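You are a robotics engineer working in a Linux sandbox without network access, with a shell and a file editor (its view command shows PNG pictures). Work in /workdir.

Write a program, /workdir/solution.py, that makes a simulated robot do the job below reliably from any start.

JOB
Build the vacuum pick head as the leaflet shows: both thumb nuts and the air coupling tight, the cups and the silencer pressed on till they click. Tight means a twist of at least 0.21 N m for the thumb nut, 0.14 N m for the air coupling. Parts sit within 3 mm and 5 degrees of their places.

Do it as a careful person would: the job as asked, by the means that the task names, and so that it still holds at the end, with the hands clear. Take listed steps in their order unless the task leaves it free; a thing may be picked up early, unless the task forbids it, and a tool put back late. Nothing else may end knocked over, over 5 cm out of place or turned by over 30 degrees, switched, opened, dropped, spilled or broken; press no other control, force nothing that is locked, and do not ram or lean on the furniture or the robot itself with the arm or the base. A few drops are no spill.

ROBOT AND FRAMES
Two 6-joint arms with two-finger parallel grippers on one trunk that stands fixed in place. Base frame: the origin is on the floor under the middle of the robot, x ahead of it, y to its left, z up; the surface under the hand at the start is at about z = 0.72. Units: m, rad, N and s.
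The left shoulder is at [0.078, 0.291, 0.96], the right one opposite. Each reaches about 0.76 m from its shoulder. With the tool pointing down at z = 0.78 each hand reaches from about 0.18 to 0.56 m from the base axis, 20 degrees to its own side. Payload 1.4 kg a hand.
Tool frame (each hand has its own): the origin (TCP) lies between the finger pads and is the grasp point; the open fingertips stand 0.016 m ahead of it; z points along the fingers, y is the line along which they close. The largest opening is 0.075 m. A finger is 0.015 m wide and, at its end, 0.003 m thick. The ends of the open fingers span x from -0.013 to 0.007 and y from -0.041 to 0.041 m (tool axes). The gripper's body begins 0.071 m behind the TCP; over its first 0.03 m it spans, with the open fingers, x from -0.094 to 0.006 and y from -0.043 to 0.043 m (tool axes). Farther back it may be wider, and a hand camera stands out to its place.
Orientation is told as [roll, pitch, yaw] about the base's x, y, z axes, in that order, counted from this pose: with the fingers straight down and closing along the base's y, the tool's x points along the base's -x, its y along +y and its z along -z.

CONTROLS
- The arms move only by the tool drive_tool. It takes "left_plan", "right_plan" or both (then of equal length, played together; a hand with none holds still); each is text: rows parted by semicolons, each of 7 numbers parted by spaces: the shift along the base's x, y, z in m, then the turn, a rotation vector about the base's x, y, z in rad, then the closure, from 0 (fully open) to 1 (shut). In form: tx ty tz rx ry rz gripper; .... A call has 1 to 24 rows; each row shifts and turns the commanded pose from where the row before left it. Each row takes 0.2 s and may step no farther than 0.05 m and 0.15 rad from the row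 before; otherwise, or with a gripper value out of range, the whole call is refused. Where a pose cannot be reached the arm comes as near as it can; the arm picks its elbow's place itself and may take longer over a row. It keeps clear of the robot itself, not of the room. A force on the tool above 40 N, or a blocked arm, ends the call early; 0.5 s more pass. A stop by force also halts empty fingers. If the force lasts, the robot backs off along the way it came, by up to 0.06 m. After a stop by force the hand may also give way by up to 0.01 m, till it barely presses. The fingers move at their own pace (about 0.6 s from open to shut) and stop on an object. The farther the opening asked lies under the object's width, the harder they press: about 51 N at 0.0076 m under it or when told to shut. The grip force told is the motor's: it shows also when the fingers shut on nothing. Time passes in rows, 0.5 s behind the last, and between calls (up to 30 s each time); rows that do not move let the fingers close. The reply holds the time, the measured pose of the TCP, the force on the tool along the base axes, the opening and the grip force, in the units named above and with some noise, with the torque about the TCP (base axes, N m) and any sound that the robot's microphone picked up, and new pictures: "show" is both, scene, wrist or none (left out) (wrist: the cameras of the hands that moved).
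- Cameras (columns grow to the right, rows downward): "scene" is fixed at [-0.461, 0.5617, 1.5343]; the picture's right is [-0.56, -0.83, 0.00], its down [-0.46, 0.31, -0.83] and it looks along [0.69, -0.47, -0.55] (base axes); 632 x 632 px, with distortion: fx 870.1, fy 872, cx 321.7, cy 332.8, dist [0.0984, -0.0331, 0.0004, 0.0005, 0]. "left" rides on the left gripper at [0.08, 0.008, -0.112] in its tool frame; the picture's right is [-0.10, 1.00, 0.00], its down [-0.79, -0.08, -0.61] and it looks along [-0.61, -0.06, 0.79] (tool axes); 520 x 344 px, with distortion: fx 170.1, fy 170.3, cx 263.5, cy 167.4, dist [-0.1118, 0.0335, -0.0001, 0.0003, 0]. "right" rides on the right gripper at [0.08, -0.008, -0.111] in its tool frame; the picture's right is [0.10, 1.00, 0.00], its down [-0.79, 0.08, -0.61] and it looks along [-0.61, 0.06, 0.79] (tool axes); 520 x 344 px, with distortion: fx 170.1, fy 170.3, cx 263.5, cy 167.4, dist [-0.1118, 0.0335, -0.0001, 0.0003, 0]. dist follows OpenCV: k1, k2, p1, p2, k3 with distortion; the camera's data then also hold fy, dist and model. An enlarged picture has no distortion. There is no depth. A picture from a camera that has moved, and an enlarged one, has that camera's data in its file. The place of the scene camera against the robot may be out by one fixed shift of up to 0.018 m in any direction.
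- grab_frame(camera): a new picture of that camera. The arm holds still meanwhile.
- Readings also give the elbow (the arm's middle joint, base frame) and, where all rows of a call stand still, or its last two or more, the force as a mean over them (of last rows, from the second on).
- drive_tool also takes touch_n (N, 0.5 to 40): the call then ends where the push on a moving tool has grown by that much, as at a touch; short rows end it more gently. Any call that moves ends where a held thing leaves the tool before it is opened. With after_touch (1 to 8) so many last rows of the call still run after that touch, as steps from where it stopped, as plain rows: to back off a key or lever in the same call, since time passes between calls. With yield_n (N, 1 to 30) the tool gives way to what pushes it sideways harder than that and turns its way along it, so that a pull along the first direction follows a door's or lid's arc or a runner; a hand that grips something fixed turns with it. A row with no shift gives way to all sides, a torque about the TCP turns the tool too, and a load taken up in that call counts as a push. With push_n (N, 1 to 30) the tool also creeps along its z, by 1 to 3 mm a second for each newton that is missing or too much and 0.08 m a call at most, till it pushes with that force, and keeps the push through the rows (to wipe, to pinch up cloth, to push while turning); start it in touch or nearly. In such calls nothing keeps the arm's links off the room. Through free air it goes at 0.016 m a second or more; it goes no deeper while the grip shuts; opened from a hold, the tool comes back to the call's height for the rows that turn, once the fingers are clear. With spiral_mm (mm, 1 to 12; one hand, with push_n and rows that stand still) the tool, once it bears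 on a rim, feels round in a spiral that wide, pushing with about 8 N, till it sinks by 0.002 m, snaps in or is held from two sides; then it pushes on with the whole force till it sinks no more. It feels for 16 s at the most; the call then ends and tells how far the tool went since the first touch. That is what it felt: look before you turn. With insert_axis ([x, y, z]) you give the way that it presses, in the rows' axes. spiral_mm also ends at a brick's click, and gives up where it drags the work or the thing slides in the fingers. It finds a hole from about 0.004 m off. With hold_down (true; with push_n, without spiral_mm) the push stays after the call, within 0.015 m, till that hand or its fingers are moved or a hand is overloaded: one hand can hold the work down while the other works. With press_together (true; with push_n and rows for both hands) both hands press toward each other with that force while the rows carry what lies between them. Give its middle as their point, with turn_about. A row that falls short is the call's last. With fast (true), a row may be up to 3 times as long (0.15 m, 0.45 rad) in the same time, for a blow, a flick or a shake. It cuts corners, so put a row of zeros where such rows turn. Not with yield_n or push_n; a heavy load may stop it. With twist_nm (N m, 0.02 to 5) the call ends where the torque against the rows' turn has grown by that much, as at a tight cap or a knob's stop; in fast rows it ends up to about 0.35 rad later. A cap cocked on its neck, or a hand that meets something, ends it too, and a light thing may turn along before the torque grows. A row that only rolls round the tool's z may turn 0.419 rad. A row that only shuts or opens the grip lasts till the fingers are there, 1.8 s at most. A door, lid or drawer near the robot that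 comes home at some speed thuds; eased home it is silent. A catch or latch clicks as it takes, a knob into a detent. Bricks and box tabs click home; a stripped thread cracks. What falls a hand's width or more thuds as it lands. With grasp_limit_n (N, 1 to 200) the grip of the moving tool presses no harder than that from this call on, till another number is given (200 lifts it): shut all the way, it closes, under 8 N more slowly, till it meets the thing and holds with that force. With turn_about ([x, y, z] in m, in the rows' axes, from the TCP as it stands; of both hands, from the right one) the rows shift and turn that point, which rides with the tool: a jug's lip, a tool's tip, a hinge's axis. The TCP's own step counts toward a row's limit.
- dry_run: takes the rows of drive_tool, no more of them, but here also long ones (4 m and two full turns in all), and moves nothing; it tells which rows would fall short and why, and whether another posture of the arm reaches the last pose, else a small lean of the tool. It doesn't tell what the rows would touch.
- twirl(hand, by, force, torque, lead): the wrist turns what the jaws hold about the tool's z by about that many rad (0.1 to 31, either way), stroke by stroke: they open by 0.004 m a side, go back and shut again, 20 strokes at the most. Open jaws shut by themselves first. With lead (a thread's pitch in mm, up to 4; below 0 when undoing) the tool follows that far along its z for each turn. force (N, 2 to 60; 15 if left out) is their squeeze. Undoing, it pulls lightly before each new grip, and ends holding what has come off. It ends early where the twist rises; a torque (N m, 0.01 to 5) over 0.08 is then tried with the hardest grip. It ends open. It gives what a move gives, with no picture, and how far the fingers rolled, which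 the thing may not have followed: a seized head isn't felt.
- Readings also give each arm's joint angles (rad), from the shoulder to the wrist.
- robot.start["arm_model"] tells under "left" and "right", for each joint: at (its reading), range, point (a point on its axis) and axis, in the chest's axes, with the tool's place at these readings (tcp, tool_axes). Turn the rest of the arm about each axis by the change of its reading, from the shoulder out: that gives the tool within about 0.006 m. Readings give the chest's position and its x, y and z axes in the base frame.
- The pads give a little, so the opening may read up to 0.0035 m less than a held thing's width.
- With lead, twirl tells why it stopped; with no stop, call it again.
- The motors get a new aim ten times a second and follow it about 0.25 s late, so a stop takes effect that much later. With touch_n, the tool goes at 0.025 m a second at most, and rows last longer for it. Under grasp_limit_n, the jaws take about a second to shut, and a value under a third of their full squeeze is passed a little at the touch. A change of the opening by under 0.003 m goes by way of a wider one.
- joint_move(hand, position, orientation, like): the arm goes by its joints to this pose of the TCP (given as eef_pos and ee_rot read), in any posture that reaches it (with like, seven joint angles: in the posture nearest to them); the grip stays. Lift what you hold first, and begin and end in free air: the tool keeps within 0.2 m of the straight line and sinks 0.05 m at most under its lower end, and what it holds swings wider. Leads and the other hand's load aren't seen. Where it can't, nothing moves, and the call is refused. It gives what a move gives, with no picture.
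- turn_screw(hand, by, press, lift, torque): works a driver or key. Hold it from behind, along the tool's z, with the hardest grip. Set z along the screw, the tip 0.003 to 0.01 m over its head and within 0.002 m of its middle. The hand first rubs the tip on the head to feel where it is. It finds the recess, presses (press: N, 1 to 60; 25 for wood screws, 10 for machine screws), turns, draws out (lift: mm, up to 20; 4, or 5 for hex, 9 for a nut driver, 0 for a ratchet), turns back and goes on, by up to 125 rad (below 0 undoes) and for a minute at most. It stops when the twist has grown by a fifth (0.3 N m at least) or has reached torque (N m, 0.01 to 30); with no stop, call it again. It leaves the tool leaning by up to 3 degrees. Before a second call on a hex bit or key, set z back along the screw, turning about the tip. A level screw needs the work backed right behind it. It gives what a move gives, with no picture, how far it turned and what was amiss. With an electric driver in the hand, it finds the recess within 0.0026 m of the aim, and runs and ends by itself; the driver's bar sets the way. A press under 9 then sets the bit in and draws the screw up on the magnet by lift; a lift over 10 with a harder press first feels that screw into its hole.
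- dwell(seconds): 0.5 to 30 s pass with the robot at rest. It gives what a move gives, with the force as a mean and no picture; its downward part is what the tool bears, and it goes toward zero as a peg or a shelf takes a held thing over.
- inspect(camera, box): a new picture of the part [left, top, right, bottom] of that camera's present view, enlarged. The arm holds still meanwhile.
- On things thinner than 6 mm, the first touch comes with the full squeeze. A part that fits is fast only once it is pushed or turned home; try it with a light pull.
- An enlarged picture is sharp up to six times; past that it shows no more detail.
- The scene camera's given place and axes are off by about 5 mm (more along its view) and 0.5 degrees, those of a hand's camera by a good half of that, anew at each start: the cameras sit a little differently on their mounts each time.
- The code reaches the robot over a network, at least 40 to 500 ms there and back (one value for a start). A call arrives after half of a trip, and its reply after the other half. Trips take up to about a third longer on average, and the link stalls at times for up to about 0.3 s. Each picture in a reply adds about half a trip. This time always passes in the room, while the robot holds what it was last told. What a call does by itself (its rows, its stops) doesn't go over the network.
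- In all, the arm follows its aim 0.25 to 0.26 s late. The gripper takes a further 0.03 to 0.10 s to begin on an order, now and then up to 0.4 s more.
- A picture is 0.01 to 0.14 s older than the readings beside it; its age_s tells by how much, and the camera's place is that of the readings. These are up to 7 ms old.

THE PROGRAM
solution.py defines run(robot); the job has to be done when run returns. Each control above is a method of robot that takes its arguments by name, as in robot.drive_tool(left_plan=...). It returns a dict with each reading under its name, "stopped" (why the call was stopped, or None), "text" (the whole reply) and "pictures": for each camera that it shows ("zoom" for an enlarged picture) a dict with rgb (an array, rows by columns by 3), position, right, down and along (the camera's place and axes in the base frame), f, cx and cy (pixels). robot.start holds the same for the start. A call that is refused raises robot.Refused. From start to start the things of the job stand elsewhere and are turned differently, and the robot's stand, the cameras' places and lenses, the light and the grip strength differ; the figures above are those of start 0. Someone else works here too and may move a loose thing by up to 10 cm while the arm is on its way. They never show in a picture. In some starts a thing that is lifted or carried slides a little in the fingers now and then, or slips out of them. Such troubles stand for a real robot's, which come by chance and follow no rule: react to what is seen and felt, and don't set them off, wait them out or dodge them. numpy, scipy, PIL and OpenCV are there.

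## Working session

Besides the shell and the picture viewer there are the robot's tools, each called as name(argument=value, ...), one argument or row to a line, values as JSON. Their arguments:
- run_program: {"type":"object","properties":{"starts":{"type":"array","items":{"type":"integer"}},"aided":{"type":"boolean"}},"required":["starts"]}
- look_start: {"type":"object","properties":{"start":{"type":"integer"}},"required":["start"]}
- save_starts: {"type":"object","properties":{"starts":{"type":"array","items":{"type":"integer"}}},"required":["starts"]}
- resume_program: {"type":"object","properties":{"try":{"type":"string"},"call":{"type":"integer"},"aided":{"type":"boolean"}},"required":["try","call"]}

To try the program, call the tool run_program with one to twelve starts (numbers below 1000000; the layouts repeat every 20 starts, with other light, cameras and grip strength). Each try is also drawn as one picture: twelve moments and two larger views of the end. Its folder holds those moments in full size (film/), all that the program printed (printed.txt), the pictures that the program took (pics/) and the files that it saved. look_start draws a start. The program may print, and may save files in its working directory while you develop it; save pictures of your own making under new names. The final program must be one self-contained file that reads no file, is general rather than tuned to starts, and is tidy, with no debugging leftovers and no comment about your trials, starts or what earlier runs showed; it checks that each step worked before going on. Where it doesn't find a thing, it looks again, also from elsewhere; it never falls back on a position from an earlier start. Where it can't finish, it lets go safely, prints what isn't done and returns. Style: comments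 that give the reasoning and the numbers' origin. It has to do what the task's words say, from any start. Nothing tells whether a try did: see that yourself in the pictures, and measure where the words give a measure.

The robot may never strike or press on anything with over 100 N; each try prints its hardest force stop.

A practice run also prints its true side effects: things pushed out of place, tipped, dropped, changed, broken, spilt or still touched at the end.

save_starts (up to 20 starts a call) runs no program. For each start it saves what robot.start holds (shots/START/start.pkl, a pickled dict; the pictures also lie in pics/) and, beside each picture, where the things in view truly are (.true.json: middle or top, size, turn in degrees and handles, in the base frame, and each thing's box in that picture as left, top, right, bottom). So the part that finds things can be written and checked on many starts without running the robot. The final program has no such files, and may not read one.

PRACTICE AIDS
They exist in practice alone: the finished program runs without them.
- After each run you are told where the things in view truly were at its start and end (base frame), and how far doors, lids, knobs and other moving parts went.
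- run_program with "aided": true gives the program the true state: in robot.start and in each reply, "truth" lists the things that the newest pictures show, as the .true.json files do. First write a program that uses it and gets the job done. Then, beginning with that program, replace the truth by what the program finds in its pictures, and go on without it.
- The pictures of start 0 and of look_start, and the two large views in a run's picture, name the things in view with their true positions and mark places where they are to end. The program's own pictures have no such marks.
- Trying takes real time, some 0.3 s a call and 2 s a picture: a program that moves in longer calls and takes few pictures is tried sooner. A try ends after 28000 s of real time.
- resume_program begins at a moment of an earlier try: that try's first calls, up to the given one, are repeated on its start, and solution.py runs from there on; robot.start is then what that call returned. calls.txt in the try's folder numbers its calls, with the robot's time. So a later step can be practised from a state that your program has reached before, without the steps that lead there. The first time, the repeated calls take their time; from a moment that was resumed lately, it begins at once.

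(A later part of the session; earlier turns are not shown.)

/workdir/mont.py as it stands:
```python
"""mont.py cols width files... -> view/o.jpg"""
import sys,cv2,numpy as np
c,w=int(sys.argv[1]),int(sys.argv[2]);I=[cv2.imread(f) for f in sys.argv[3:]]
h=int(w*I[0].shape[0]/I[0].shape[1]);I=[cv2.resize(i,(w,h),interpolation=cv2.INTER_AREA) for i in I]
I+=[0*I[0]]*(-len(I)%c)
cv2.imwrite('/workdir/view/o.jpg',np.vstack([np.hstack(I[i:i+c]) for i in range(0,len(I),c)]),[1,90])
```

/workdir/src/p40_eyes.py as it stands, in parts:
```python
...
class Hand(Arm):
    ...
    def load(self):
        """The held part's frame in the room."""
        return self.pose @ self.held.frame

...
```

```bash
cd /workdir; sed -n '/plan the nut/,$p' runs/029_start0/trace.txt | cut -c1-170 | grep -vE "grip |load .*/(0.9|1.0)|man .*/(0.9|1.0)" | head -130; ls runs/029*/*.jpg
```

```text
[289 379s] plan the nut at -126 mm along the manifold right 1.94 [ 0.53  -0.286  0.741] 1.71 24.00
[292 386s] part 98/0.94 nut [-2.6  2.5 -0.9 -0.3  0.3  0. ] 
[300 394s] load 75/0.89 nut [ 0.004 -0.101 -0.139 -0.038  0.276 -0.   ] 
[304 400s] man 209/0.82 0.00 [ 0.9 -1.   0.2  0.   0.  -0.5] 
[308 405s] in 0 (-0.4 0.8 1.8|0.1) (-0.7 -0.1 -2.2|0.0)
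[311 408s] strokes left 0.00 [ 70. -70.]
[316 420s] man 323/0.85 0.00 [-1.3  0.1  0.1 -0.2 -0.2 -0.2] 
[316 420s] seat 96/0.92 nut [ 0.2 -0.3  7.7  0.3  0.2 -0. ] 
[321 430s] stroke 0 7.20 0.07 [ 0.2  0.3 -3.4 -0.2  0.   0.3] [[0.45, 0.112, 0.78, 177.0, 0]]
[323 437s] stroke 1 6.71 0.00 [-0.3  0.8 -3.1 -0.1  0.2  0.4] [[0.449, 0.113, 0.78, 39.0, 0]]
[325 444s] stroke 2 6.23 0.00 [ 0.2  0.4 -3.7 -0.1  0.4  0.3] [[0.449, 0.113, 0.779, -100.0, 0]]
[327 451s] stroke 3 5.74 0.03 [-0.3  0.4 -3.8 -0.1  0.3  0.5] [[0.449, 0.113, 0.779, 122.0, 0]]
[329 458s] stroke 4 5.25 0.02 [-0.5  0.6 -3.6  0.1  0.4  0.5] [[0.449, 0.113, 0.779, -18.0, 0]]
[331 465s] stroke 5 4.77 0.02 [-0.4  0.3 -3.1 -0.1  0.3  0.4] [[0.449, 0.113, 0.778, -157.0, 0]]
[333 472s] stroke 6 4.28 0.06 [ 0.2  2.5 -3.5 -0.   0.4  0.6] [[0.449, 0.113, 0.778, 68.0, 0]]
[335 480s] stroke 7 3.80 0.03 [-0.6  0.8 -3.5  0.1  0.5  0.5] [[0.449, 0.113, 0.777, -71.0, 0]]
[337 487s] stroke 8 3.31 0.00 [-1.   0.6 -3.7  0.2  0.3  0.7] [[0.449, 0.113, 0.777, 150.0, 0]]
[339 494s] stroke 9 2.82 0.05 [-0.7  1.2 -3.9  0.1  0.4  0.4] [[0.449, 0.113, 0.776, 10.0, 0]]
[341 501s] stroke 10 2.34 0.06 [-0.6  0.6 -2.9 -0.   0.2  0.6] [[0.448, 0.113, 0.776, -129.0, 0]]
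[343 508s] stroke 11 1.85 0.00 [-0.5  1.7 -3.1  0.1  0.7  0.8] [[0.448, 0.113, 0.775, 95.0, 0]]
[345 515s] stroke 12 1.36 0.02 [-0.8  1.3 -3.1 -0.1  0.4  0.4] [[0.448, 0.113, 0.775, -46.0, 0]]
[347 522s] stroke 13 0.88 0.00 [-1.1  0.5 -2.5  0.   0.3  0.7] [[0.448, 0.113, 0.774, 176.0, 0]]
[349 529s] stroke 14 0.39 0.04 [-0.9  0.3 -3.3  0.   0.4  0.5] [[0.448, 0.113, 0.774, 41.0, 0]]
[351 536s] stroke 15 0.00 0.14 [-1.1  0.5 -2.8  0.   0.4  1. ] [[0.448, 0.114, 0.773, -67.0, 0]]
[355 542s] tighten 29.09 0.12 [  3.1   1.4 -10.8   5.7   6.  -27.5] [[0.448, 0.113, 0.773, -68.0, 0]]
[356 544s] tighten 29.09 0.16 [  3.7  -2.4  -5.    2.6   6.5 -30.5] [[0.448, 0.113, 0.773, -68.0, 0]]
[357 545s] tighten 29.09 0.14 [  5.   -0.   -9.2   5.9   6.9 -31. ] [[0.448, 0.114, 0.773, -69.0, 0]]
[358 546s] tighten 29.09 0.17 [  4.1   1.9 -12.    9.5   3.7 -27.9] [[0.448, 0.114, 0.773, -69.0, 0]]
[359 547s] tighten 29.09 0.11 [  4.8   0.2  -9.2   5.7   7.7 -20.2] [[0.448, 0.113, 0.773, -69.0, 0]]
[360 548s] tighten 36.36 0.07 [  6.   -2.3  -5.1   3.4   9.  -20. ] [[0.448, 0.114, 0.773, -69.0, 0]]
[361 549s] tighten 36.36 0.12 [  5.   -3.6  -2.1   1.5   8.1 -16. ] [[0.448, 0.114, 0.773, -69.0, 0]]
[362 550s] tighten 36.36 0.14 [  5.4  -2.3  -3.2   5.7   7.9 -23.6] [[0.448, 0.114, 0.773, -69.0, 0]]
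[363 551s] tighten 36.36 0.14 [  4.9  -4.8  -1.6   0.8   7.7 -27.1] [[0.448, 0.114, 0.773, -69.0, 0]]
[364 552s] tighten 36.36 0.16 [  4.4  -2.6  -4.2   5.6   7.5 -30.5] [[0.448, 0.114, 0.773, -70.0, 0]]
[365 554s] tighten 36.36 0.25 [  5.4  -4.9  -0.8   1.6   9.1 -33.5] [[0.448, 0.114, 0.773, -70.0, 0]]
[366 555s] tighten 45.45 0.21 [  5.5  -2.8  -1.9   4.    6.3 -39.4] [[0.448, 0.114, 0.773, -71.0, 0]]
[367 556s] tighten 45.45 0.25 [  5.1  -2.5  -2.6   4.7   6.9 -40.8] [[0.448, 0.114, 0.773, -73.0, 0]]
[368 557s] tighten 45.45 0.29 [  5.3  -2.   -3.    4.5   8.7 -38.6] [[0.448, 0.114, 0.773, -74.0, 0]]
[369 558s] tighten 45.45 0.25 [  5.8  -4.1   0.6   2.4   7.6 -46.1] [[0.448, 0.114, 0.773, -75.0, 0]]
[370 559s] tighten 45.45 0.31 [  5.8  -4.3   1.3   2.2   7.4 -47.1] [[0.448, 0.114, 0.773, -76.0, 0]]
[371 560s] tighten 45.45 0.36 [  7.6  -6.1   4.1  -0.3  11.1 -50.2] [[0.448, 0.114, 0.773, -77.0, 0]]
[372 562s] tighten 45.45 0.36 [  7.5  -6.1   4.2  -1.2   9.6 -51.4] [[0.448, 0.114, 0.773, -78.0, 0]]
[377 566s] man 142/0.68 0.00 [-1.1 -1.  -0.2 -0.3  0.1  0.4] PIC
[377 566s] seat 93/0.89 nut [ 0.2 -0.4 -0.7  1.1  0.   0. ] 
[377 566s] DONE the nut at -126 mm along the manifold -0.68 [[0.42, -0.012, -91.0]]
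[377 566s] plan the nut at +126 mm along the manifold right 1.10 [ 0.528 -0.236  0.741] 7.79 0.00
[381 576s] part 89/0.86 nut [-0.   1.5 -0.3 -0.2  0.1 -0. ] 
[389 585s] load 73/0.87 nut [-0.3 -0.1 -0.4 -0.1  0.9 -0. ] 
[392 589s] load 65/0.77 nut [ 0.029  0.008 -0.062 -0.013 -0.007 -0.   ] 
[393 589s] man 228/0.82 0.00 [-0.562 -0.888 -0.624  0.064 -0.026  0.856] 
[397 594s] in 0 (-0.1 -0.2 1.0|0.1) (-0.5 -0.3 -3.3|0.2)
[400 597s] strokes right 0.00 [ 70. -70.]
[403 601s] man 220/0.82 0.00 [-0.635 -0.295 -0.26  -0.002  0.105  0.247] 
[403 601s] seat 93/0.89 nut [ 0.1 -0.1  8.  -0.1  0.3  0. ] 
[408 611s] stroke 0 7.55 0.03 [-0.7  1.4 -5.3 -0.2  0.5  0.7] [[0.442, -0.138, 0.78, 149.0, 0]]
[410 618s] stroke 1 7.07 0.03 [-1.9  2.5 -4.9 -0.3  0.6  1. ] [[0.442, -0.138, 0.78, 10.0, 0]]
[412 625s] stroke 2 6.58 0.02 [-1.7  1.5 -4.4 -0.3  0.7  0.9] [[0.442, -0.138, 0.779, -122.0, 0]]
[414 632s] stroke 3 6.09 0.03 [-2.1  2.  -4.5 -0.3  0.5  0.9] [[0.442, -0.138, 0.779, 100.0, 0]]
[416 639s] stroke 4 5.61 0.01 [-2.2  1.7 -5.4 -0.3  0.5  0.9] [[0.442, -0.138, 0.779, -37.0, 0]]
[418 646s] stroke 5 5.12 0.05 [-2.4  1.8 -5.4 -0.3  0.7  0.9] [[0.442, -0.138, 0.778, -177.0, 0]]
[420 653s] stroke 6 4.64 0.02 [-2.1  1.2 -5.7 -0.3  0.8  0.9] [[0.441, -0.138, 0.778, 44.0, 0]]
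[422 660s] stroke 7 4.15 0.05 [-1.8  1.3 -5.6 -0.2  0.5  0.9] [[0.442, -0.138, 0.777, -91.0, 0]]
[424 667s] stroke 8 3.66 0.08 [-2.5  2.1 -5.1 -0.2  0.7  0.7] [[0.441, -0.138, 0.777, 130.0, 0]]
[426 674s] stroke 9 3.18 0.00 [-2.2  1.6 -5.1 -0.3  0.6  0.7] [[0.441, -0.138, 0.776, -7.0, 0]]
[428 681s] stroke 10 2.69 -0.02 [-2.1  1.8 -5.  -0.3  0.6  0.9] [[0.442, -0.138, 0.776, -148.0, 0]]
[430 688s] stroke 11 2.20 -0.02 [-2.6  2.1 -5.4 -0.5  0.6  0.7] [[0.441, -0.138, 0.775, 74.0, 0]]
[432 695s] stroke 12 1.72 0.03 [-2.2  1.4 -5.  -0.4  0.8  0.9] [[0.441, -0.138, 0.775, -61.0, 0]]
[434 702s] stroke 13 1.23 0.06 [-2.6  1.6 -5.3 -0.3  0.8  0.7] [[0.441, -0.138, 0.774, 160.0, 0]]
[436 709s] stroke 14 0.75 -0.02 [ 0.1 -0.6 -1.1 -0.4  0.1  0.6] [[0.441, -0.138, 0.774, 31.0, 0]]
[438 716s] stroke 15 0.26 0.12 [ 0.5  0.1 -0.6 -0.4  0.1  1.6] [[0.442, -0.138, 0.773, -89.0, 0]]
[442 722s] tighten 29.09 0.15 [-1.9 -2.2 -1.8  7.5 -0.1 25.3] [[0.442, -0.139, 0.773, -90.0, 0]]
[443 723s] tighten 29.09 0.13 [-5.2 -3.7  1.   1.3 -1.4 23.2] [[0.442, -0.139, 0.773, -92.0, 0]]
[444 724s] tighten 29.09 0.15 [-5.6 -2.4 -3.3  7.4 -0.  25.9] [[0.442, -0.139, 0.773, -93.0, 0]]
[445 725s] tighten 29.09 0.21 [-5.3 -1.8 -3.6  8.3 -0.2 28.2] [[0.442, -0.139, 0.773, -95.0, 0]]
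[446 726s] tighten 29.09 0.21 [-5.5 -1.4 -4.6  9.1 -0.3 31. ] [[0.442, -0.139, 0.773, -96.0, 0]]
[447 727s] tighten 36.36 0.21 [-6.3 -0.1 -7.1 11.8 -2.2 30.2] [[0.442, -0.139, 0.773, -97.0, 0]]
[448 728s] tighten 36.36 0.23 [-6.1 -1.2 -5.   9.8 -1.6 29.4] [[0.442, -0.139, 0.773, -99.0, 0]]
[449 730s] tighten 36.36 0.32 [-6.2 -1.3 -5.3  7.4 -2.  33.3] [[0.442, -0.139, 0.773, -100.0, 0]]
[450 731s] tighten 36.36 0.22 [-6.7 -0.1 -6.7 10.7 -1.5 33.7] [[0.442, -0.139, 0.773, -101.0, 0]]
[451 732s] tighten 36.36 0.27 [-6.7 -1.3 -5.   9.3 -1.9 35.7] [[0.442, -0.139, 0.773, -103.0, 0]]
[452 733s] tighten 36.36 0.26 [-7.1 -0.3 -6.4 11.  -1.9 39.3] [[0.442, -0.139, 0.773, -104.0, 0]]
[453 734s] tighten 45.45 0.28 [-7.4 -0.9 -5.5 10.9 -2.  42.9] [[0.442, -0.139, 0.773, -105.0, 0]]
[454 735s] tighten 45.45 0.31 [-7.4 -5.5  2.3  2.6 -2.3 41.9] [[0.442, -0.139, 0.773, -106.0, 0]]
[455 736s] tighten 45.45 0.34 [-6.9 -5.2  2.3  3.6 -0.3 46.4] [[0.442, -0.139, 0.773, -107.0, 0]]
[460 741s] man 195/0.85 0.00 [-0.  -1.3 -0.4 -0.2 -0.  -0.2] 
[460 741s] seat 84/0.81 nut [ 0.123 -0.109  0.316  0.37   0.344 -0.   ] 
[460 741s] DONE the nut at +126 mm along the manifold 0.32 [[0.419, -0.012, -92.0]]
[460 741s] plan the cup at -80 mm along the manifold right 1.39 [ 0.382 -0.286  0.747] 2.49 16.00
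[463 747s] part 100/0.93 cup [-2.4  0.2  1.5 -0.2 -0.1  0. ] 
[471 755s] load 36/0.50 cup [ 0.2  0.4 -0.4  0.5  1.2  0. ] PIC
[475 761s] man 383/0.87 0.00 [-0.111 -0.215 -0.321 -0.002  0.288 -0.225] 
[480 767s] REPLY right None heard: snap
[480 767s] in 1 (0.4 1.3 3.6|0.1) (-0.2 0.2 -2.3|0.1) (-0.0 0.3 -7.9|0.1)
[482 769s] pressed 4 [-0.05   0.338  0.064 -0.12   0.123  0.085] snap
[487 774s] man 294/0.85 0.00 [-0.667 -0.087 -0.021  0.087  0.196  0.048] 
[487 774s] seat 109/0.99 cup [-0.011  0.085  0.756  0.162  0.154 -0.   ] 
[487 774s] DONE the cup at -80 mm along the manifold 0.76 [[0.419, -0.012, -92.0]]
[487 774s] plan the cup at -48 mm along the manifold right 1.26 [ 0.38  -0.236  0.747] 11.33 0.00
[490 781s] part 86/0.97 cup [-0.8  0.6  1.4 -0.4  0.1 -0. ] 
[498 789s] load 52/0.85 cup [ 0.169 -0.254  0.016 -0.365 -0.695 -0.   ] 
[502 794s] man 359/0.86 0.00 [-0.248  0.715  0.198 -0.281 -0.145  0.087] 
[507 801s] in 1 (-0.1 1.2 2.9|-0.0) (0.1 1.3 -1.8|-0.0) (-0.7 -0.3 -7.0|-0.1)
[509 803s] REPLY right None heard: snap
[509 803s] pressed 4 [-0.9  0.3 -0.4  0.2  0.1  0. ] snap
[514 808s] man 300/0.84 0.00 [-0.785 -0.24   0.126 -0.256 -0.102  0.07 ] 
[514 808s] seat 89/0.99 cup [-0.165  0.044  0.037  0.158  0.034 -0.   ] 
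[514 808s] DONE the cup at -48 mm along the manifold 0.04 [[0.419, -0.012, -92.0]]
[514 808s] plan the cup at -16 mm along the manifold right 1.18 [ 0.43  -0.286  0.747] 2.16 0.00
[517 814s] part 87/0.97 cup [-0.1  1.8  0.7 -0.5  0.1  0. ] 
[529 828s] man 369/0.81 0.00 [-0.028  0.061  0.222  0.022 -0.1   -0.1  ] 
[534 834s] in 1 (0.1 0.6 2.1|-0.1) (0.5 1.2 -0.4|-0.1) (-1.6 -0.3 -5.0|-0.1)
[535 835s] REPLY right None heard: snap
[536 836s] pressed 4 [-1.4 -0.1 -0.3 -0.3  0.3 -0.1] snap
[541 841s] man 310/0.84 0.00 [-0.24  -0.364  0.495  0.002 -0.079  0.098] 
[541 841s] seat 87/0.99 cup [ 0.258 -0.176 -0.417 -0.028  0.272  0.   ] 
[541 841s] DONE the cup at -16 mm along the manifold -0.42 [[0.419, -0.012, -92.0]]
[541 841s] plan the cup at +16 mm along the manifold right 1.09 [ 0.43  -0.236  0.747] 9.82 0.00
[544 847s] part 87/0.95 cup [-0.4  2.1  0.6 -0.4  0.1  0. ] 
[552 856s] load 50/0.85 cup [-0.5 -1.   0.2 -2.  -0.8 -0. ] 
[556 860s] man 299/0.81 0.00 [ 1.9  0.9  0.2  0.4  0.1 -0.1] 
[563 868s] in 2 (0.1 0.6 3.1|-0.2) (-0.3 0.6 -1.2|-0.2) (-0.7 0.8 -2.7|0.2) (-1.2 0.3 -7.0|0.2)
[564 869s] REPLY right None heard: snap
[565 870s] pressed 4 [-1.3  0.6 -0.4  0.3  0.3  0.2] snap
[570 875s] man 256/0.83 0.00 [-0.546 -0.704  0.226  0.319  0.078  0.042] 
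[570 875s] seat 85/0.92 cup [-0.145 -0.125 -0.563 -0.5   -0.176 -0.   ] 
[570 875s] DONE the cup at +16 mm along the manifold -0.56 [[0.419, -0.012, -92.0]]
[570 875s] plan the cup at +48 mm along the manifold right 1.19 [ 0.48  -0.236  0.747] 8.67 0.00
[573 881s] part 87/0.96 cup [-1.7  2.1 -0.  -0.2  0.1 -0. ] 
[584 895s] load 45/0.76 cup [ 0.084 -0.008 -0.03   0.278 -0.085  0.   ] 
[590 901s] REPLY right None heard: snap
runs/029_start0/v0377_man.jpg
runs/029_start0/v0471_load.jpg
runs/029_start0/v0611_load.jpg
runs/029_start0/v0732_load.jpg
runs/029_start0/v0757_load.jpg
runs/029_start5/v0405_man.jpg
runs/029_start5/v0415_man.jpg
runs/029_start5/v0490_man.jpg
runs/029_start5/v0618_load.jpg
```

```bash
cd /workdir && sed -n '/plan the coupling/,$p' runs/029_start0/trace.txt | cut -c1-260 | grep -vE "grip |man .*/(0.9|1.0)" ; echo; grep -B8 -A12 "held thing" runs/029_start5/trace.txt | cut -c1-200 | head -40; sed -n '/plan the silencer/,$p' runs/029_start5/trace.txt | cut -c1-260
```

```text
[624 943s] plan the coupling at -32 mm along the manifold left 1.30 [0.472 0.28  0.766] -2.80 0.00
[628 953s] part 108/0.86 coupling [-1.4 -0.4  2.9  0.1  0.4  0. ] 
[636 962s] load 79/0.86 coupling [ 0.806 -0.181 -0.002  0.211 -0.273 -0.   ] 
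[639 966s] load 78/0.85 coupling [ 0.109  0.11  -0.211  0.167  0.036 -0.   ] 
[640 966s] man 299/0.80 0.00 [ 0.5  2.4  1.2 -0.1 -0.2  0.1] 
[645 972s] in 1 (0.0 -0.1 -0.1|-0.2) (1.1 -1.1 -1.0|-0.2) (0.5 -0.6 -2.1|-0.1)
[648 976s] strokes right 16.00 [ 70. -70.]
[652 987s] man 370/0.88 0.00 [-0.608 -0.77   0.387 -0.111  0.073 -0.106] 
[652 987s] seat 92/0.94 coupling [-0.  -0.1  4.6 -0.2 -0.2  0. ] 
[657 997s] stroke 0 4.09 0.02 [ 2.1  0.1 -0.6  0.3 -0.2  0.3] []
[659 1004s] stroke 1 3.60 0.03 [ 2.  -0.1 -0.   0.3 -0.2  0.2] []
[661 1011s] stroke 2 3.11 0.01 [ 1.6 -0.1 -0.5  0.4 -0.4  0.2] []
[663 1018s] stroke 3 2.63 0.01 [ 1.9 -0.3 -0.1  0.5 -0.1  0.4] []
[665 1025s] stroke 4 2.14 0.03 [ 2.  -0.6 -1.2  0.4 -0.3 -0.2] []
[667 1032s] stroke 5 1.66 0.00 [ 1.9 -0.4 -1.2  0.2 -0.4  0.1] []
[669 1039s] stroke 6 1.17 0.00 [ 1.1 -0.1 -1.2  0.4 -0.   0.1] []
[671 1046s] stroke 7 0.68 0.01 [ 1.6 -0.2 -0.3  0.2 -0.2  0.2] []
[673 1053s] stroke 8 0.20 -0.01 [ 1.6 -0.4 -0.5  0.2 -0.4  0.1] []
[675 1060s] stroke 9 0.00 0.02 [ 1.3 -0.3 -0.6  0.1 -0.3  0.4] []
[677 1067s] stroke 10 0.00 0.08 [-1.8  0.6 -1.3  0.4  0.4  0.7] []
[679 1074s] stroke 11 0.00 0.07 [-0.1  0.2 -0.9  0.1  0.   0.6] []
[681 1081s] stroke 12 0.00 0.04 [-1.1  0.4 -1.4  0.2  0.3  0.5] []
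[683 1088s] stroke 13 0.00 0.09 [-0.3  0.1 -1.6  0.2  0.2  0.9] []
[685 1095s] stroke 14 0.00 0.06 [-0.4 -0.  -1.5 -0.1  0.   0.5] []
[687 1102s] stroke 15 0.00 0.04 [-0.659 -0.388 -0.771  0.241  0.191  0.334] []
[689 1110s] stroke 16 0.00 0.05 [-1.3  0.1 -1.3  0.2  0.1  0.7] []
[691 1117s] stroke 17 0.00 0.04 [ 0.  -0.8 -1.6  0.3 -0.1  0.5] []
[693 1124s] stroke 18 0.00 0.06 [-2.   0.3 -1.4  0.2  0.3  0.7] []
[695 1131s] stroke 19 0.00 0.06 [ 1.3 -0.8 -1.4  0.1 -0.2  0.5] []
[697 1138s] stroke 20 0.00 0.10 [ 1.3 -0.8 -1.4  0.1 -0.2  0.4] []
[699 1145s] stroke 21 0.00 0.05 [-0.6 -0.3 -1.6  0.1  0.2  0.8] []
[701 1152s] stroke 22 0.00 0.08 [-0.5 -0.4 -1.6  0.2  0.1  0.7] []
[703 1159s] stroke 23 0.00 0.13 [-1.1  0.3 -1.2  0.1  0.3  0.6] []
[707 1166s] tighten 22.73 0.19 [-6.9  0.  -1.4  1.6  2.3  9. ] []
[708 1167s] tighten 22.73 0.16 [-2.7  0.7 -1.8  1.2  7.5 15.5] []
[709 1168s] tighten 22.73 0.19 [-3.7  0.2 -1.1 -0.1 10.4 23.2] []
[710 1169s] tighten 22.73 0.24 [-2.6 -0.9  2.2 -4.9 11.1 27.9] []
[711 1170s] tighten 22.73 0.28 [-3.3  1.8 -3.   2.1 10.1 25.4] []
[712 1171s] tighten 22.73 0.28 [-2.8  0.2 -0.3 -1.3 10.4 35.1] []
[717 1176s] man 370/0.87 0.00 [ 0.3 -0.5  0.9  0.  -0.1  0.3] 
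[717 1176s] seat 92/0.94 coupling [-0.213 -0.314 -0.786 -0.505  0.026 -0.   ] 
[717 1176s] DONE the coupling at -32 mm along the manifold -0.79 [[0.418, -0.012, -91.0]]
[717 1176s] plan the silencer at +32 mm along the manifold left 1.09 [0.458 0.232 0.768] -9.76 8.00
[721 1186s] part 101/0.73 silencer [-0.5 -1.2  1.2  0.4  0.7 -0. ] 
[729 1195s] load 51/0.75 silencer [-0.1  0.2  0.1  0.4  1.1  0. ] 
[732 1200s] load 42/0.66 silencer [-0.2 -0.1  2.5 -0.2 -4.1  0. ] PIC
[733 1200s] man 321/0.83 0.00 [ 1.  -0.7  0.3  0.4 -0.4  0.5] 
[748 1216s] not in (0.8 0.0 3.4|0.0) (0.7 -0.1 2.9|0.1) (0.4 -0.4 2.7|0.1) (0.3 -0.5 2.8|-0.0) (0.3 -0.6 2.8|0.0) (0.3 -0.6 2.8|0.0) (0.3 -0.8 2.8|-0.0) (0.4 -0.9 2.9|-0.0) (0.4 -0.8 2.8|0.0) (0.5 -0.7 2.9|-0.0) (0.5 -0.4 2.6|0.0) (0.4 -0.0 2.5|-0.0) (0.3 -0.2
[748 1216s] TROUBLE the silencer does not go in
[757 1226s] load 47/0.69 silencer [-0.1 -0.1 -3.  -0.   5.  -0. ] PIC
[758 1226s] man 378/0.84 0.00 [ 1.   1.9  0.5  0.3 -0.1  0.1] 
[770 1239s] in 7 (-0.7 0.1 3.5|-0.2) (1.1 -1.8 0.5|-0.1) (1.0 -1.1 -0.3|0.0) (1.1 -1.0 -0.1|0.0) (1.1 -0.8 0.1|0.0) (0.9 -0.9 -0.3|0.1) (0.8 -0.6 -0.4|0.1) (0.4 -0.2 -0.5|0.0) (-1.8 2.1 -3.6|0.0)
[772 1242s] REPLY left None heard: snap
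[772 1242s] pressed 4 [-0.676  0.248 -0.081 -0.409 -0.137  0.21 ] snap
[777 1246s] man 385/0.81 0.00 [ 1.1 -0.   0.5  0.3 -0.1 -0.1] 
[777 1246s] seat 97/0.79 silencer [-0.064 -0.16   0.818 -0.328 -0.147  0.   ] 
[777 1246s] DONE the silencer at +32 mm along the manifold 0.82 [[0.418, -0.012, -91.0]]
[781 1256s] cpu 53.65

[434 715s] stroke 7 4.38 0.06 [-2.6  2.3 -4.4 -0.2  0.7  0.5] [[0.42, -0.16, 0.777, -100.0, 0]]
[436 722s] stroke 8 3.89 0.04 [-2.   1.7 -4.2 -0.2  0.7  0.5] [[0.42, -0.16, 0.777, 120.0, 0]]
[438 730s] stroke 9 3.41 0.02 [-1.9  1.1 -3.9 -0.2  0.6  0.6] [[0.42, -0.16, 0.776, -19.0, 0]]
[440 737s] stroke 10 2.92 0.03 [-2.   1.9 -3.6 -0.2  0.7  0.9] [[0.42, -0.16, 0.776, -154.0, 0]]
[442 744s] stroke 11 2.43 0.00 [-2.2  1.8 -3.2 -0.3  0.8  0.8] [[0.42, -0.16, 0.775, 67.0, 0]]
[444 752s] stroke 12 1.95 0.03 [-2.7  2.  -4.  -0.1  0.5  0.6] [[0.42, -0.16, 0.775, -70.0, 0]]
[446 759s] stroke 13 1.46 0.00 [-2.3  1.2 -4.3 -0.3  0.9  0.4] [[0.42, -0.16, 0.774, 150.0, 0]]
[448 766s] stroke 14 0.98 0.00 [-2.4  1.  -4.1 -0.1  0.7  0.3] [[0.42, -0.16, 0.774, 11.0, 0]]
[450 771s] REPLY right stopped in row 3 (right hand): the held thing left the tool; the commanded pose is now the measured one stopped in row 3 (right hand): the held thing left the tool; the commande
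[450 771s] TROUBLE the right hand was stopped: stopped in row 3 (right hand): the held thing left the tool; the commanded pose is now the measured one
[457 779s] man 718/0.96 0.03 [-0.349 -0.181  0.57  -0.036  0.184 -0.18 ] 
[460 784s] man 242/0.81 0.00 [ 0.19  -0.242  0.282  0.005 -0.03  -0.155] 
[460 784s] seat 90/0.87 nut [ 0.026 -0.123  0.636  0.506  0.362  0.   ] 
[460 784s] strokes right 0.00 [ 70. -70.]
[463 789s] man 121/0.80 0.00 [-0.  -0.7 -1.  -0.  -0.1  0.2] 
[463 789s] seat 96/0.92 nut [ 0.2 -0.2  1.3  0.4  0.6 -0. ] 
[468 800s] stroke 0 0.77 0.17 [-4.3  4.7 -3.8  0.2  0.7  1.8] [[0.42, -0.16, 0.773, -105.0, 0]]
[472 807s] tighten 29.09 0.08 [ 0.4 -2.1 -3.1 -2.6 -0.9 26. ] [[0.42, -0.16, 0.773, -105.0, 0]]
[473 808s] tighten 29.09 0.13 [-1.2 -2.5 -2.9 -2.2 -1.2 26.7] [[0.42, -0.16, 0.773, -105.0, 0]]
[474 809s] tighten 29.09 0.15 [-1.7 -3.6  0.  -4.4  0.8 33.8] [[0.42, -0.16, 0.773, -105.0, 0]]
[475 810s] tighten 29.09 0.18 [-2.9 -5.   2.5 -8.4 -1.5 37.6] [[0.42, -0.16, 0.773, -105.0, 0]]
[476 812s] tighten 29.09 0.20 [-4.1 -4.5  1.1 -7.4 -1.8 42.5] [[0.42, -0.16, 0.773, -105.0, 0]]
[730 1218s] plan the silencer at +32 mm along the manifold left 1.41 [0.564 0.26  0.768] -4.54 8.00
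[734 1229s] part 105/0.76 silencer [-0.9 -1.4  0.8  0.5  0.9  0. ] 
[738 1234s] grip [0.7 1.3 0.6]
[743 1240s] load 42/0.82 silencer [ 0.9 -0.   0.  -0.  -1.1  0. ] 
[746 1245s] load 45/0.88 silencer [-0.002  0.07   0.004  0.027 -0.092  0.   ] 
[747 1245s] man 299/0.88 0.00 [-1.7  0.6  1.2  0.4  0.   0.3] 
[762 1263s] not in (-1.5 1.9 2.5|0.2) (1.4 -0.2 0.2|-0.3) (1.1 -0.2 0.5|-0.1) (0.7 -0.4 0.3|-0.1) (0.6 -0.5 0.3|-0.1) (0.6 -0.5 0.3|-0.1) (0.8 -0.1 0.6|0.0) (0.6 -0.3 -0.1|0.0) (-0.0 -0.0 0.2|0.1) (-0.1 0.0 0.3|0.1) (-0.0 0.1 0.2|0.1) (-0.0 0.1 0.2|0.1) (-0.1 
[762 1263s] TROUBLE the silencer does not go in
[768 1269s] man 802/0.97 0.03 [-1.   1.4  0.4 -0.  -0.2 -0.4] 
[771 1274s] load 42/0.82 silencer [-0.002 -0.107  0.027 -0.224 -0.035 -0.   ] 
[772 1274s] man 338/0.91 0.00 [ 0.276  0.779  0.716  0.415 -0.079  0.341] 
[777 1281s] in 1 (0.2 1.2 3.1|-0.1) (-0.4 1.4 -0.1|-0.0) (-0.8 -0.7 -6.7|-0.1)
[778 1282s] REPLY left None heard: snap
[779 1283s] pressed 4 [-1.2 -0.2  0.  -0.1 -0.  -0.2] snap
[784 1289s] man 351/0.93 0.00 [ 0.441 -0.105  0.787  0.342 -0.021  0.119] 
[784 1289s] seat 85/0.72 silencer [-0.047 -0.15   0.241 -0.102  0.115  0.   ] 
[784 1289s] DONE the silencer at +32 mm along the manifold 0.24 [[0.421, -0.031, -102.0]]
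[788 1299s] cpu 56.23
```

View /workdir/runs/029_start0/film.png

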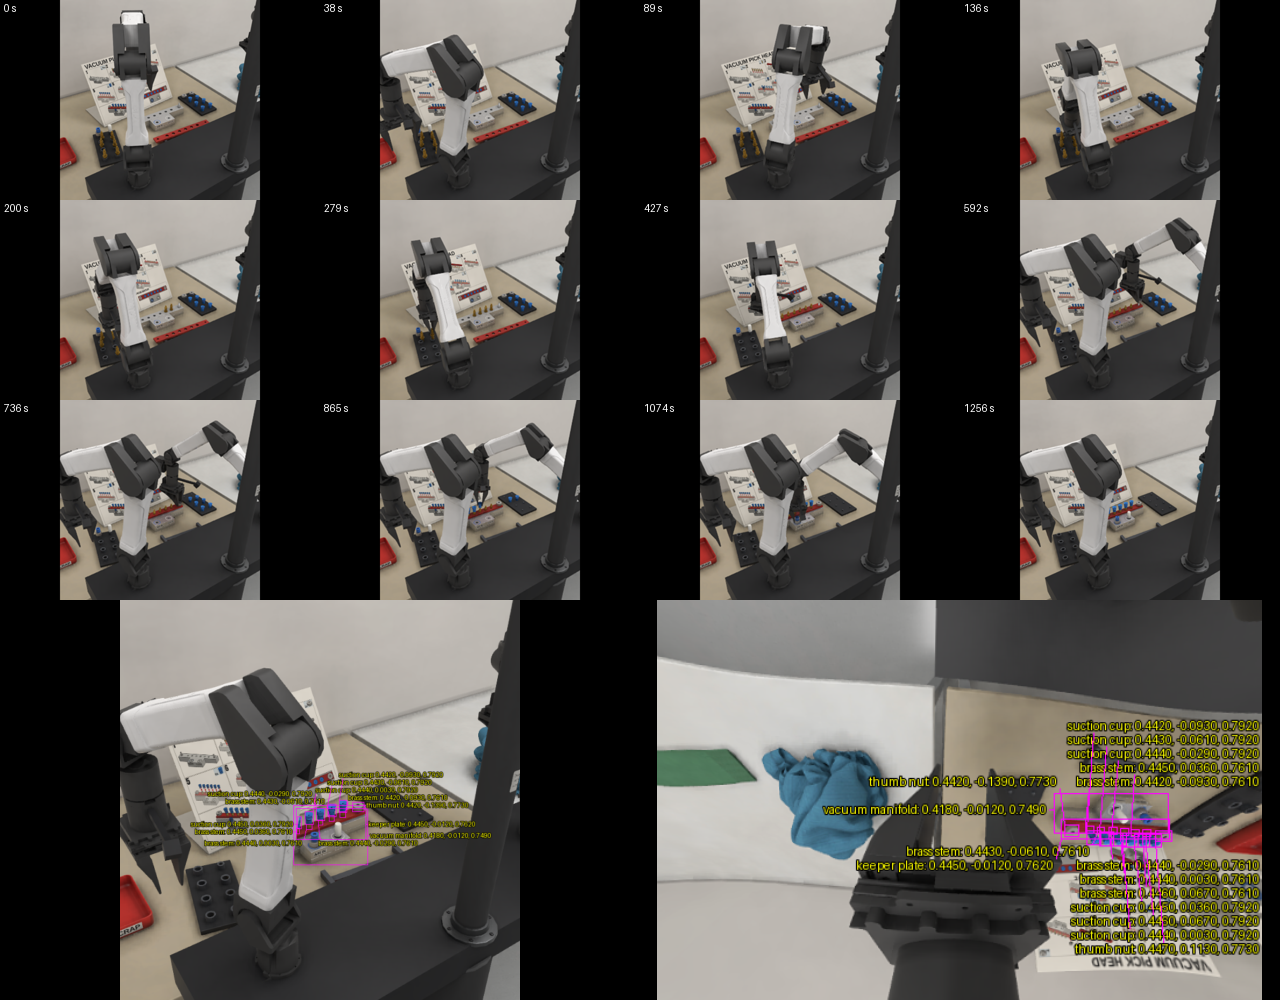

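```bash
cd /workdir && python3 mont.py 3 620 runs/029_start0/v0377_man.jpg runs/029_start0/v0471_load.jpg runs/029_start0/v0611_load.jpg runs/029_start0/v0732_load.jpg runs/029_start0/v0757_load.jpg runs/029_start5/v0405_man.jpg runs/029_start5/v0415_man.jpg runs/029_start5/v0490_man.jpg runs/029_start5/v0618_load.jpg; ls runs/029_start0/pics | head -5;  ls runs/029_start0/pics | wc -l; python3 - <<'EOF'
import pickle
L=pickle.load(open('/workdir/runs/029_start0/log.pkl','rb'))
for i in list(range(348,373)): 
    l=L[i]; s=l['side']; r=l['reply']; print(i+1,r[s+'_gripper_width'],r[s+'_gripper_force'],r[s+'_moment'],end=' | ')
EOF
```

```text
000_left.json
000_left.png
000_right.json
000_right.png
000_scene.json
250
349 0.0267 14.1 [-0.07, -0.19, 0.04] | 350 0.0272 13.5 [-0.01, -0.01, 0.03] | 351 0.0271 13.3 [-0.06, 0.0, 0.14] | 352 0.0381 0.0 [-0.02, -0.03, 0.0] | 353 0.0381 0.1 [-0.01, 0.0, -0.01] | 354 0.0268 29.7 [0.05, 0.05, -0.02] | 355 0.0268 29.5 [0.06, 0.01, 0.12] | 356 0.0269 29.7 [0.08, -0.04, 0.16] | 357 0.0269 29.4 [0.15, 0.0, 0.14] | 358 0.0269 29.2 [-0.07, -0.03, 0.17] | 359 0.0268 29.0 [-0.07, -0.04, 0.11] | 360 0.0266 28.2 [0.05, 0.01, 0.07] | 361 0.0264 27.4 [0.1, -0.02, 0.12] | 362 0.0264 27.2 [0.06, 0.06, 0.14] | 363 0.0264 26.7 [0.05, -0.06, 0.14] | 364 0.0264 26.8 [0.02, -0.05, 0.16] | 365 0.0264 26.3 [0.11, -0.09, 0.25] | 366 0.0262 40.0 [0.12, 0.05, 0.21] | 367 0.0262 40.0 [-0.12, -0.05, 0.25] | 368 0.0262 39.9 [0.17, -0.08, 0.29] | 369 0.0262 40.2 [0.04, -0.02, 0.25] | 370 0.0262 40.4 [-0.02, 0.02, 0.31] | 371 0.0262 39.6 [0.09, -0.09, 0.36] | 372 0.0266 40.2 [0.07, 0.01, 0.36] | 373 0.0266 40.5 [0.05, -0.22, -0.03] | 
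```

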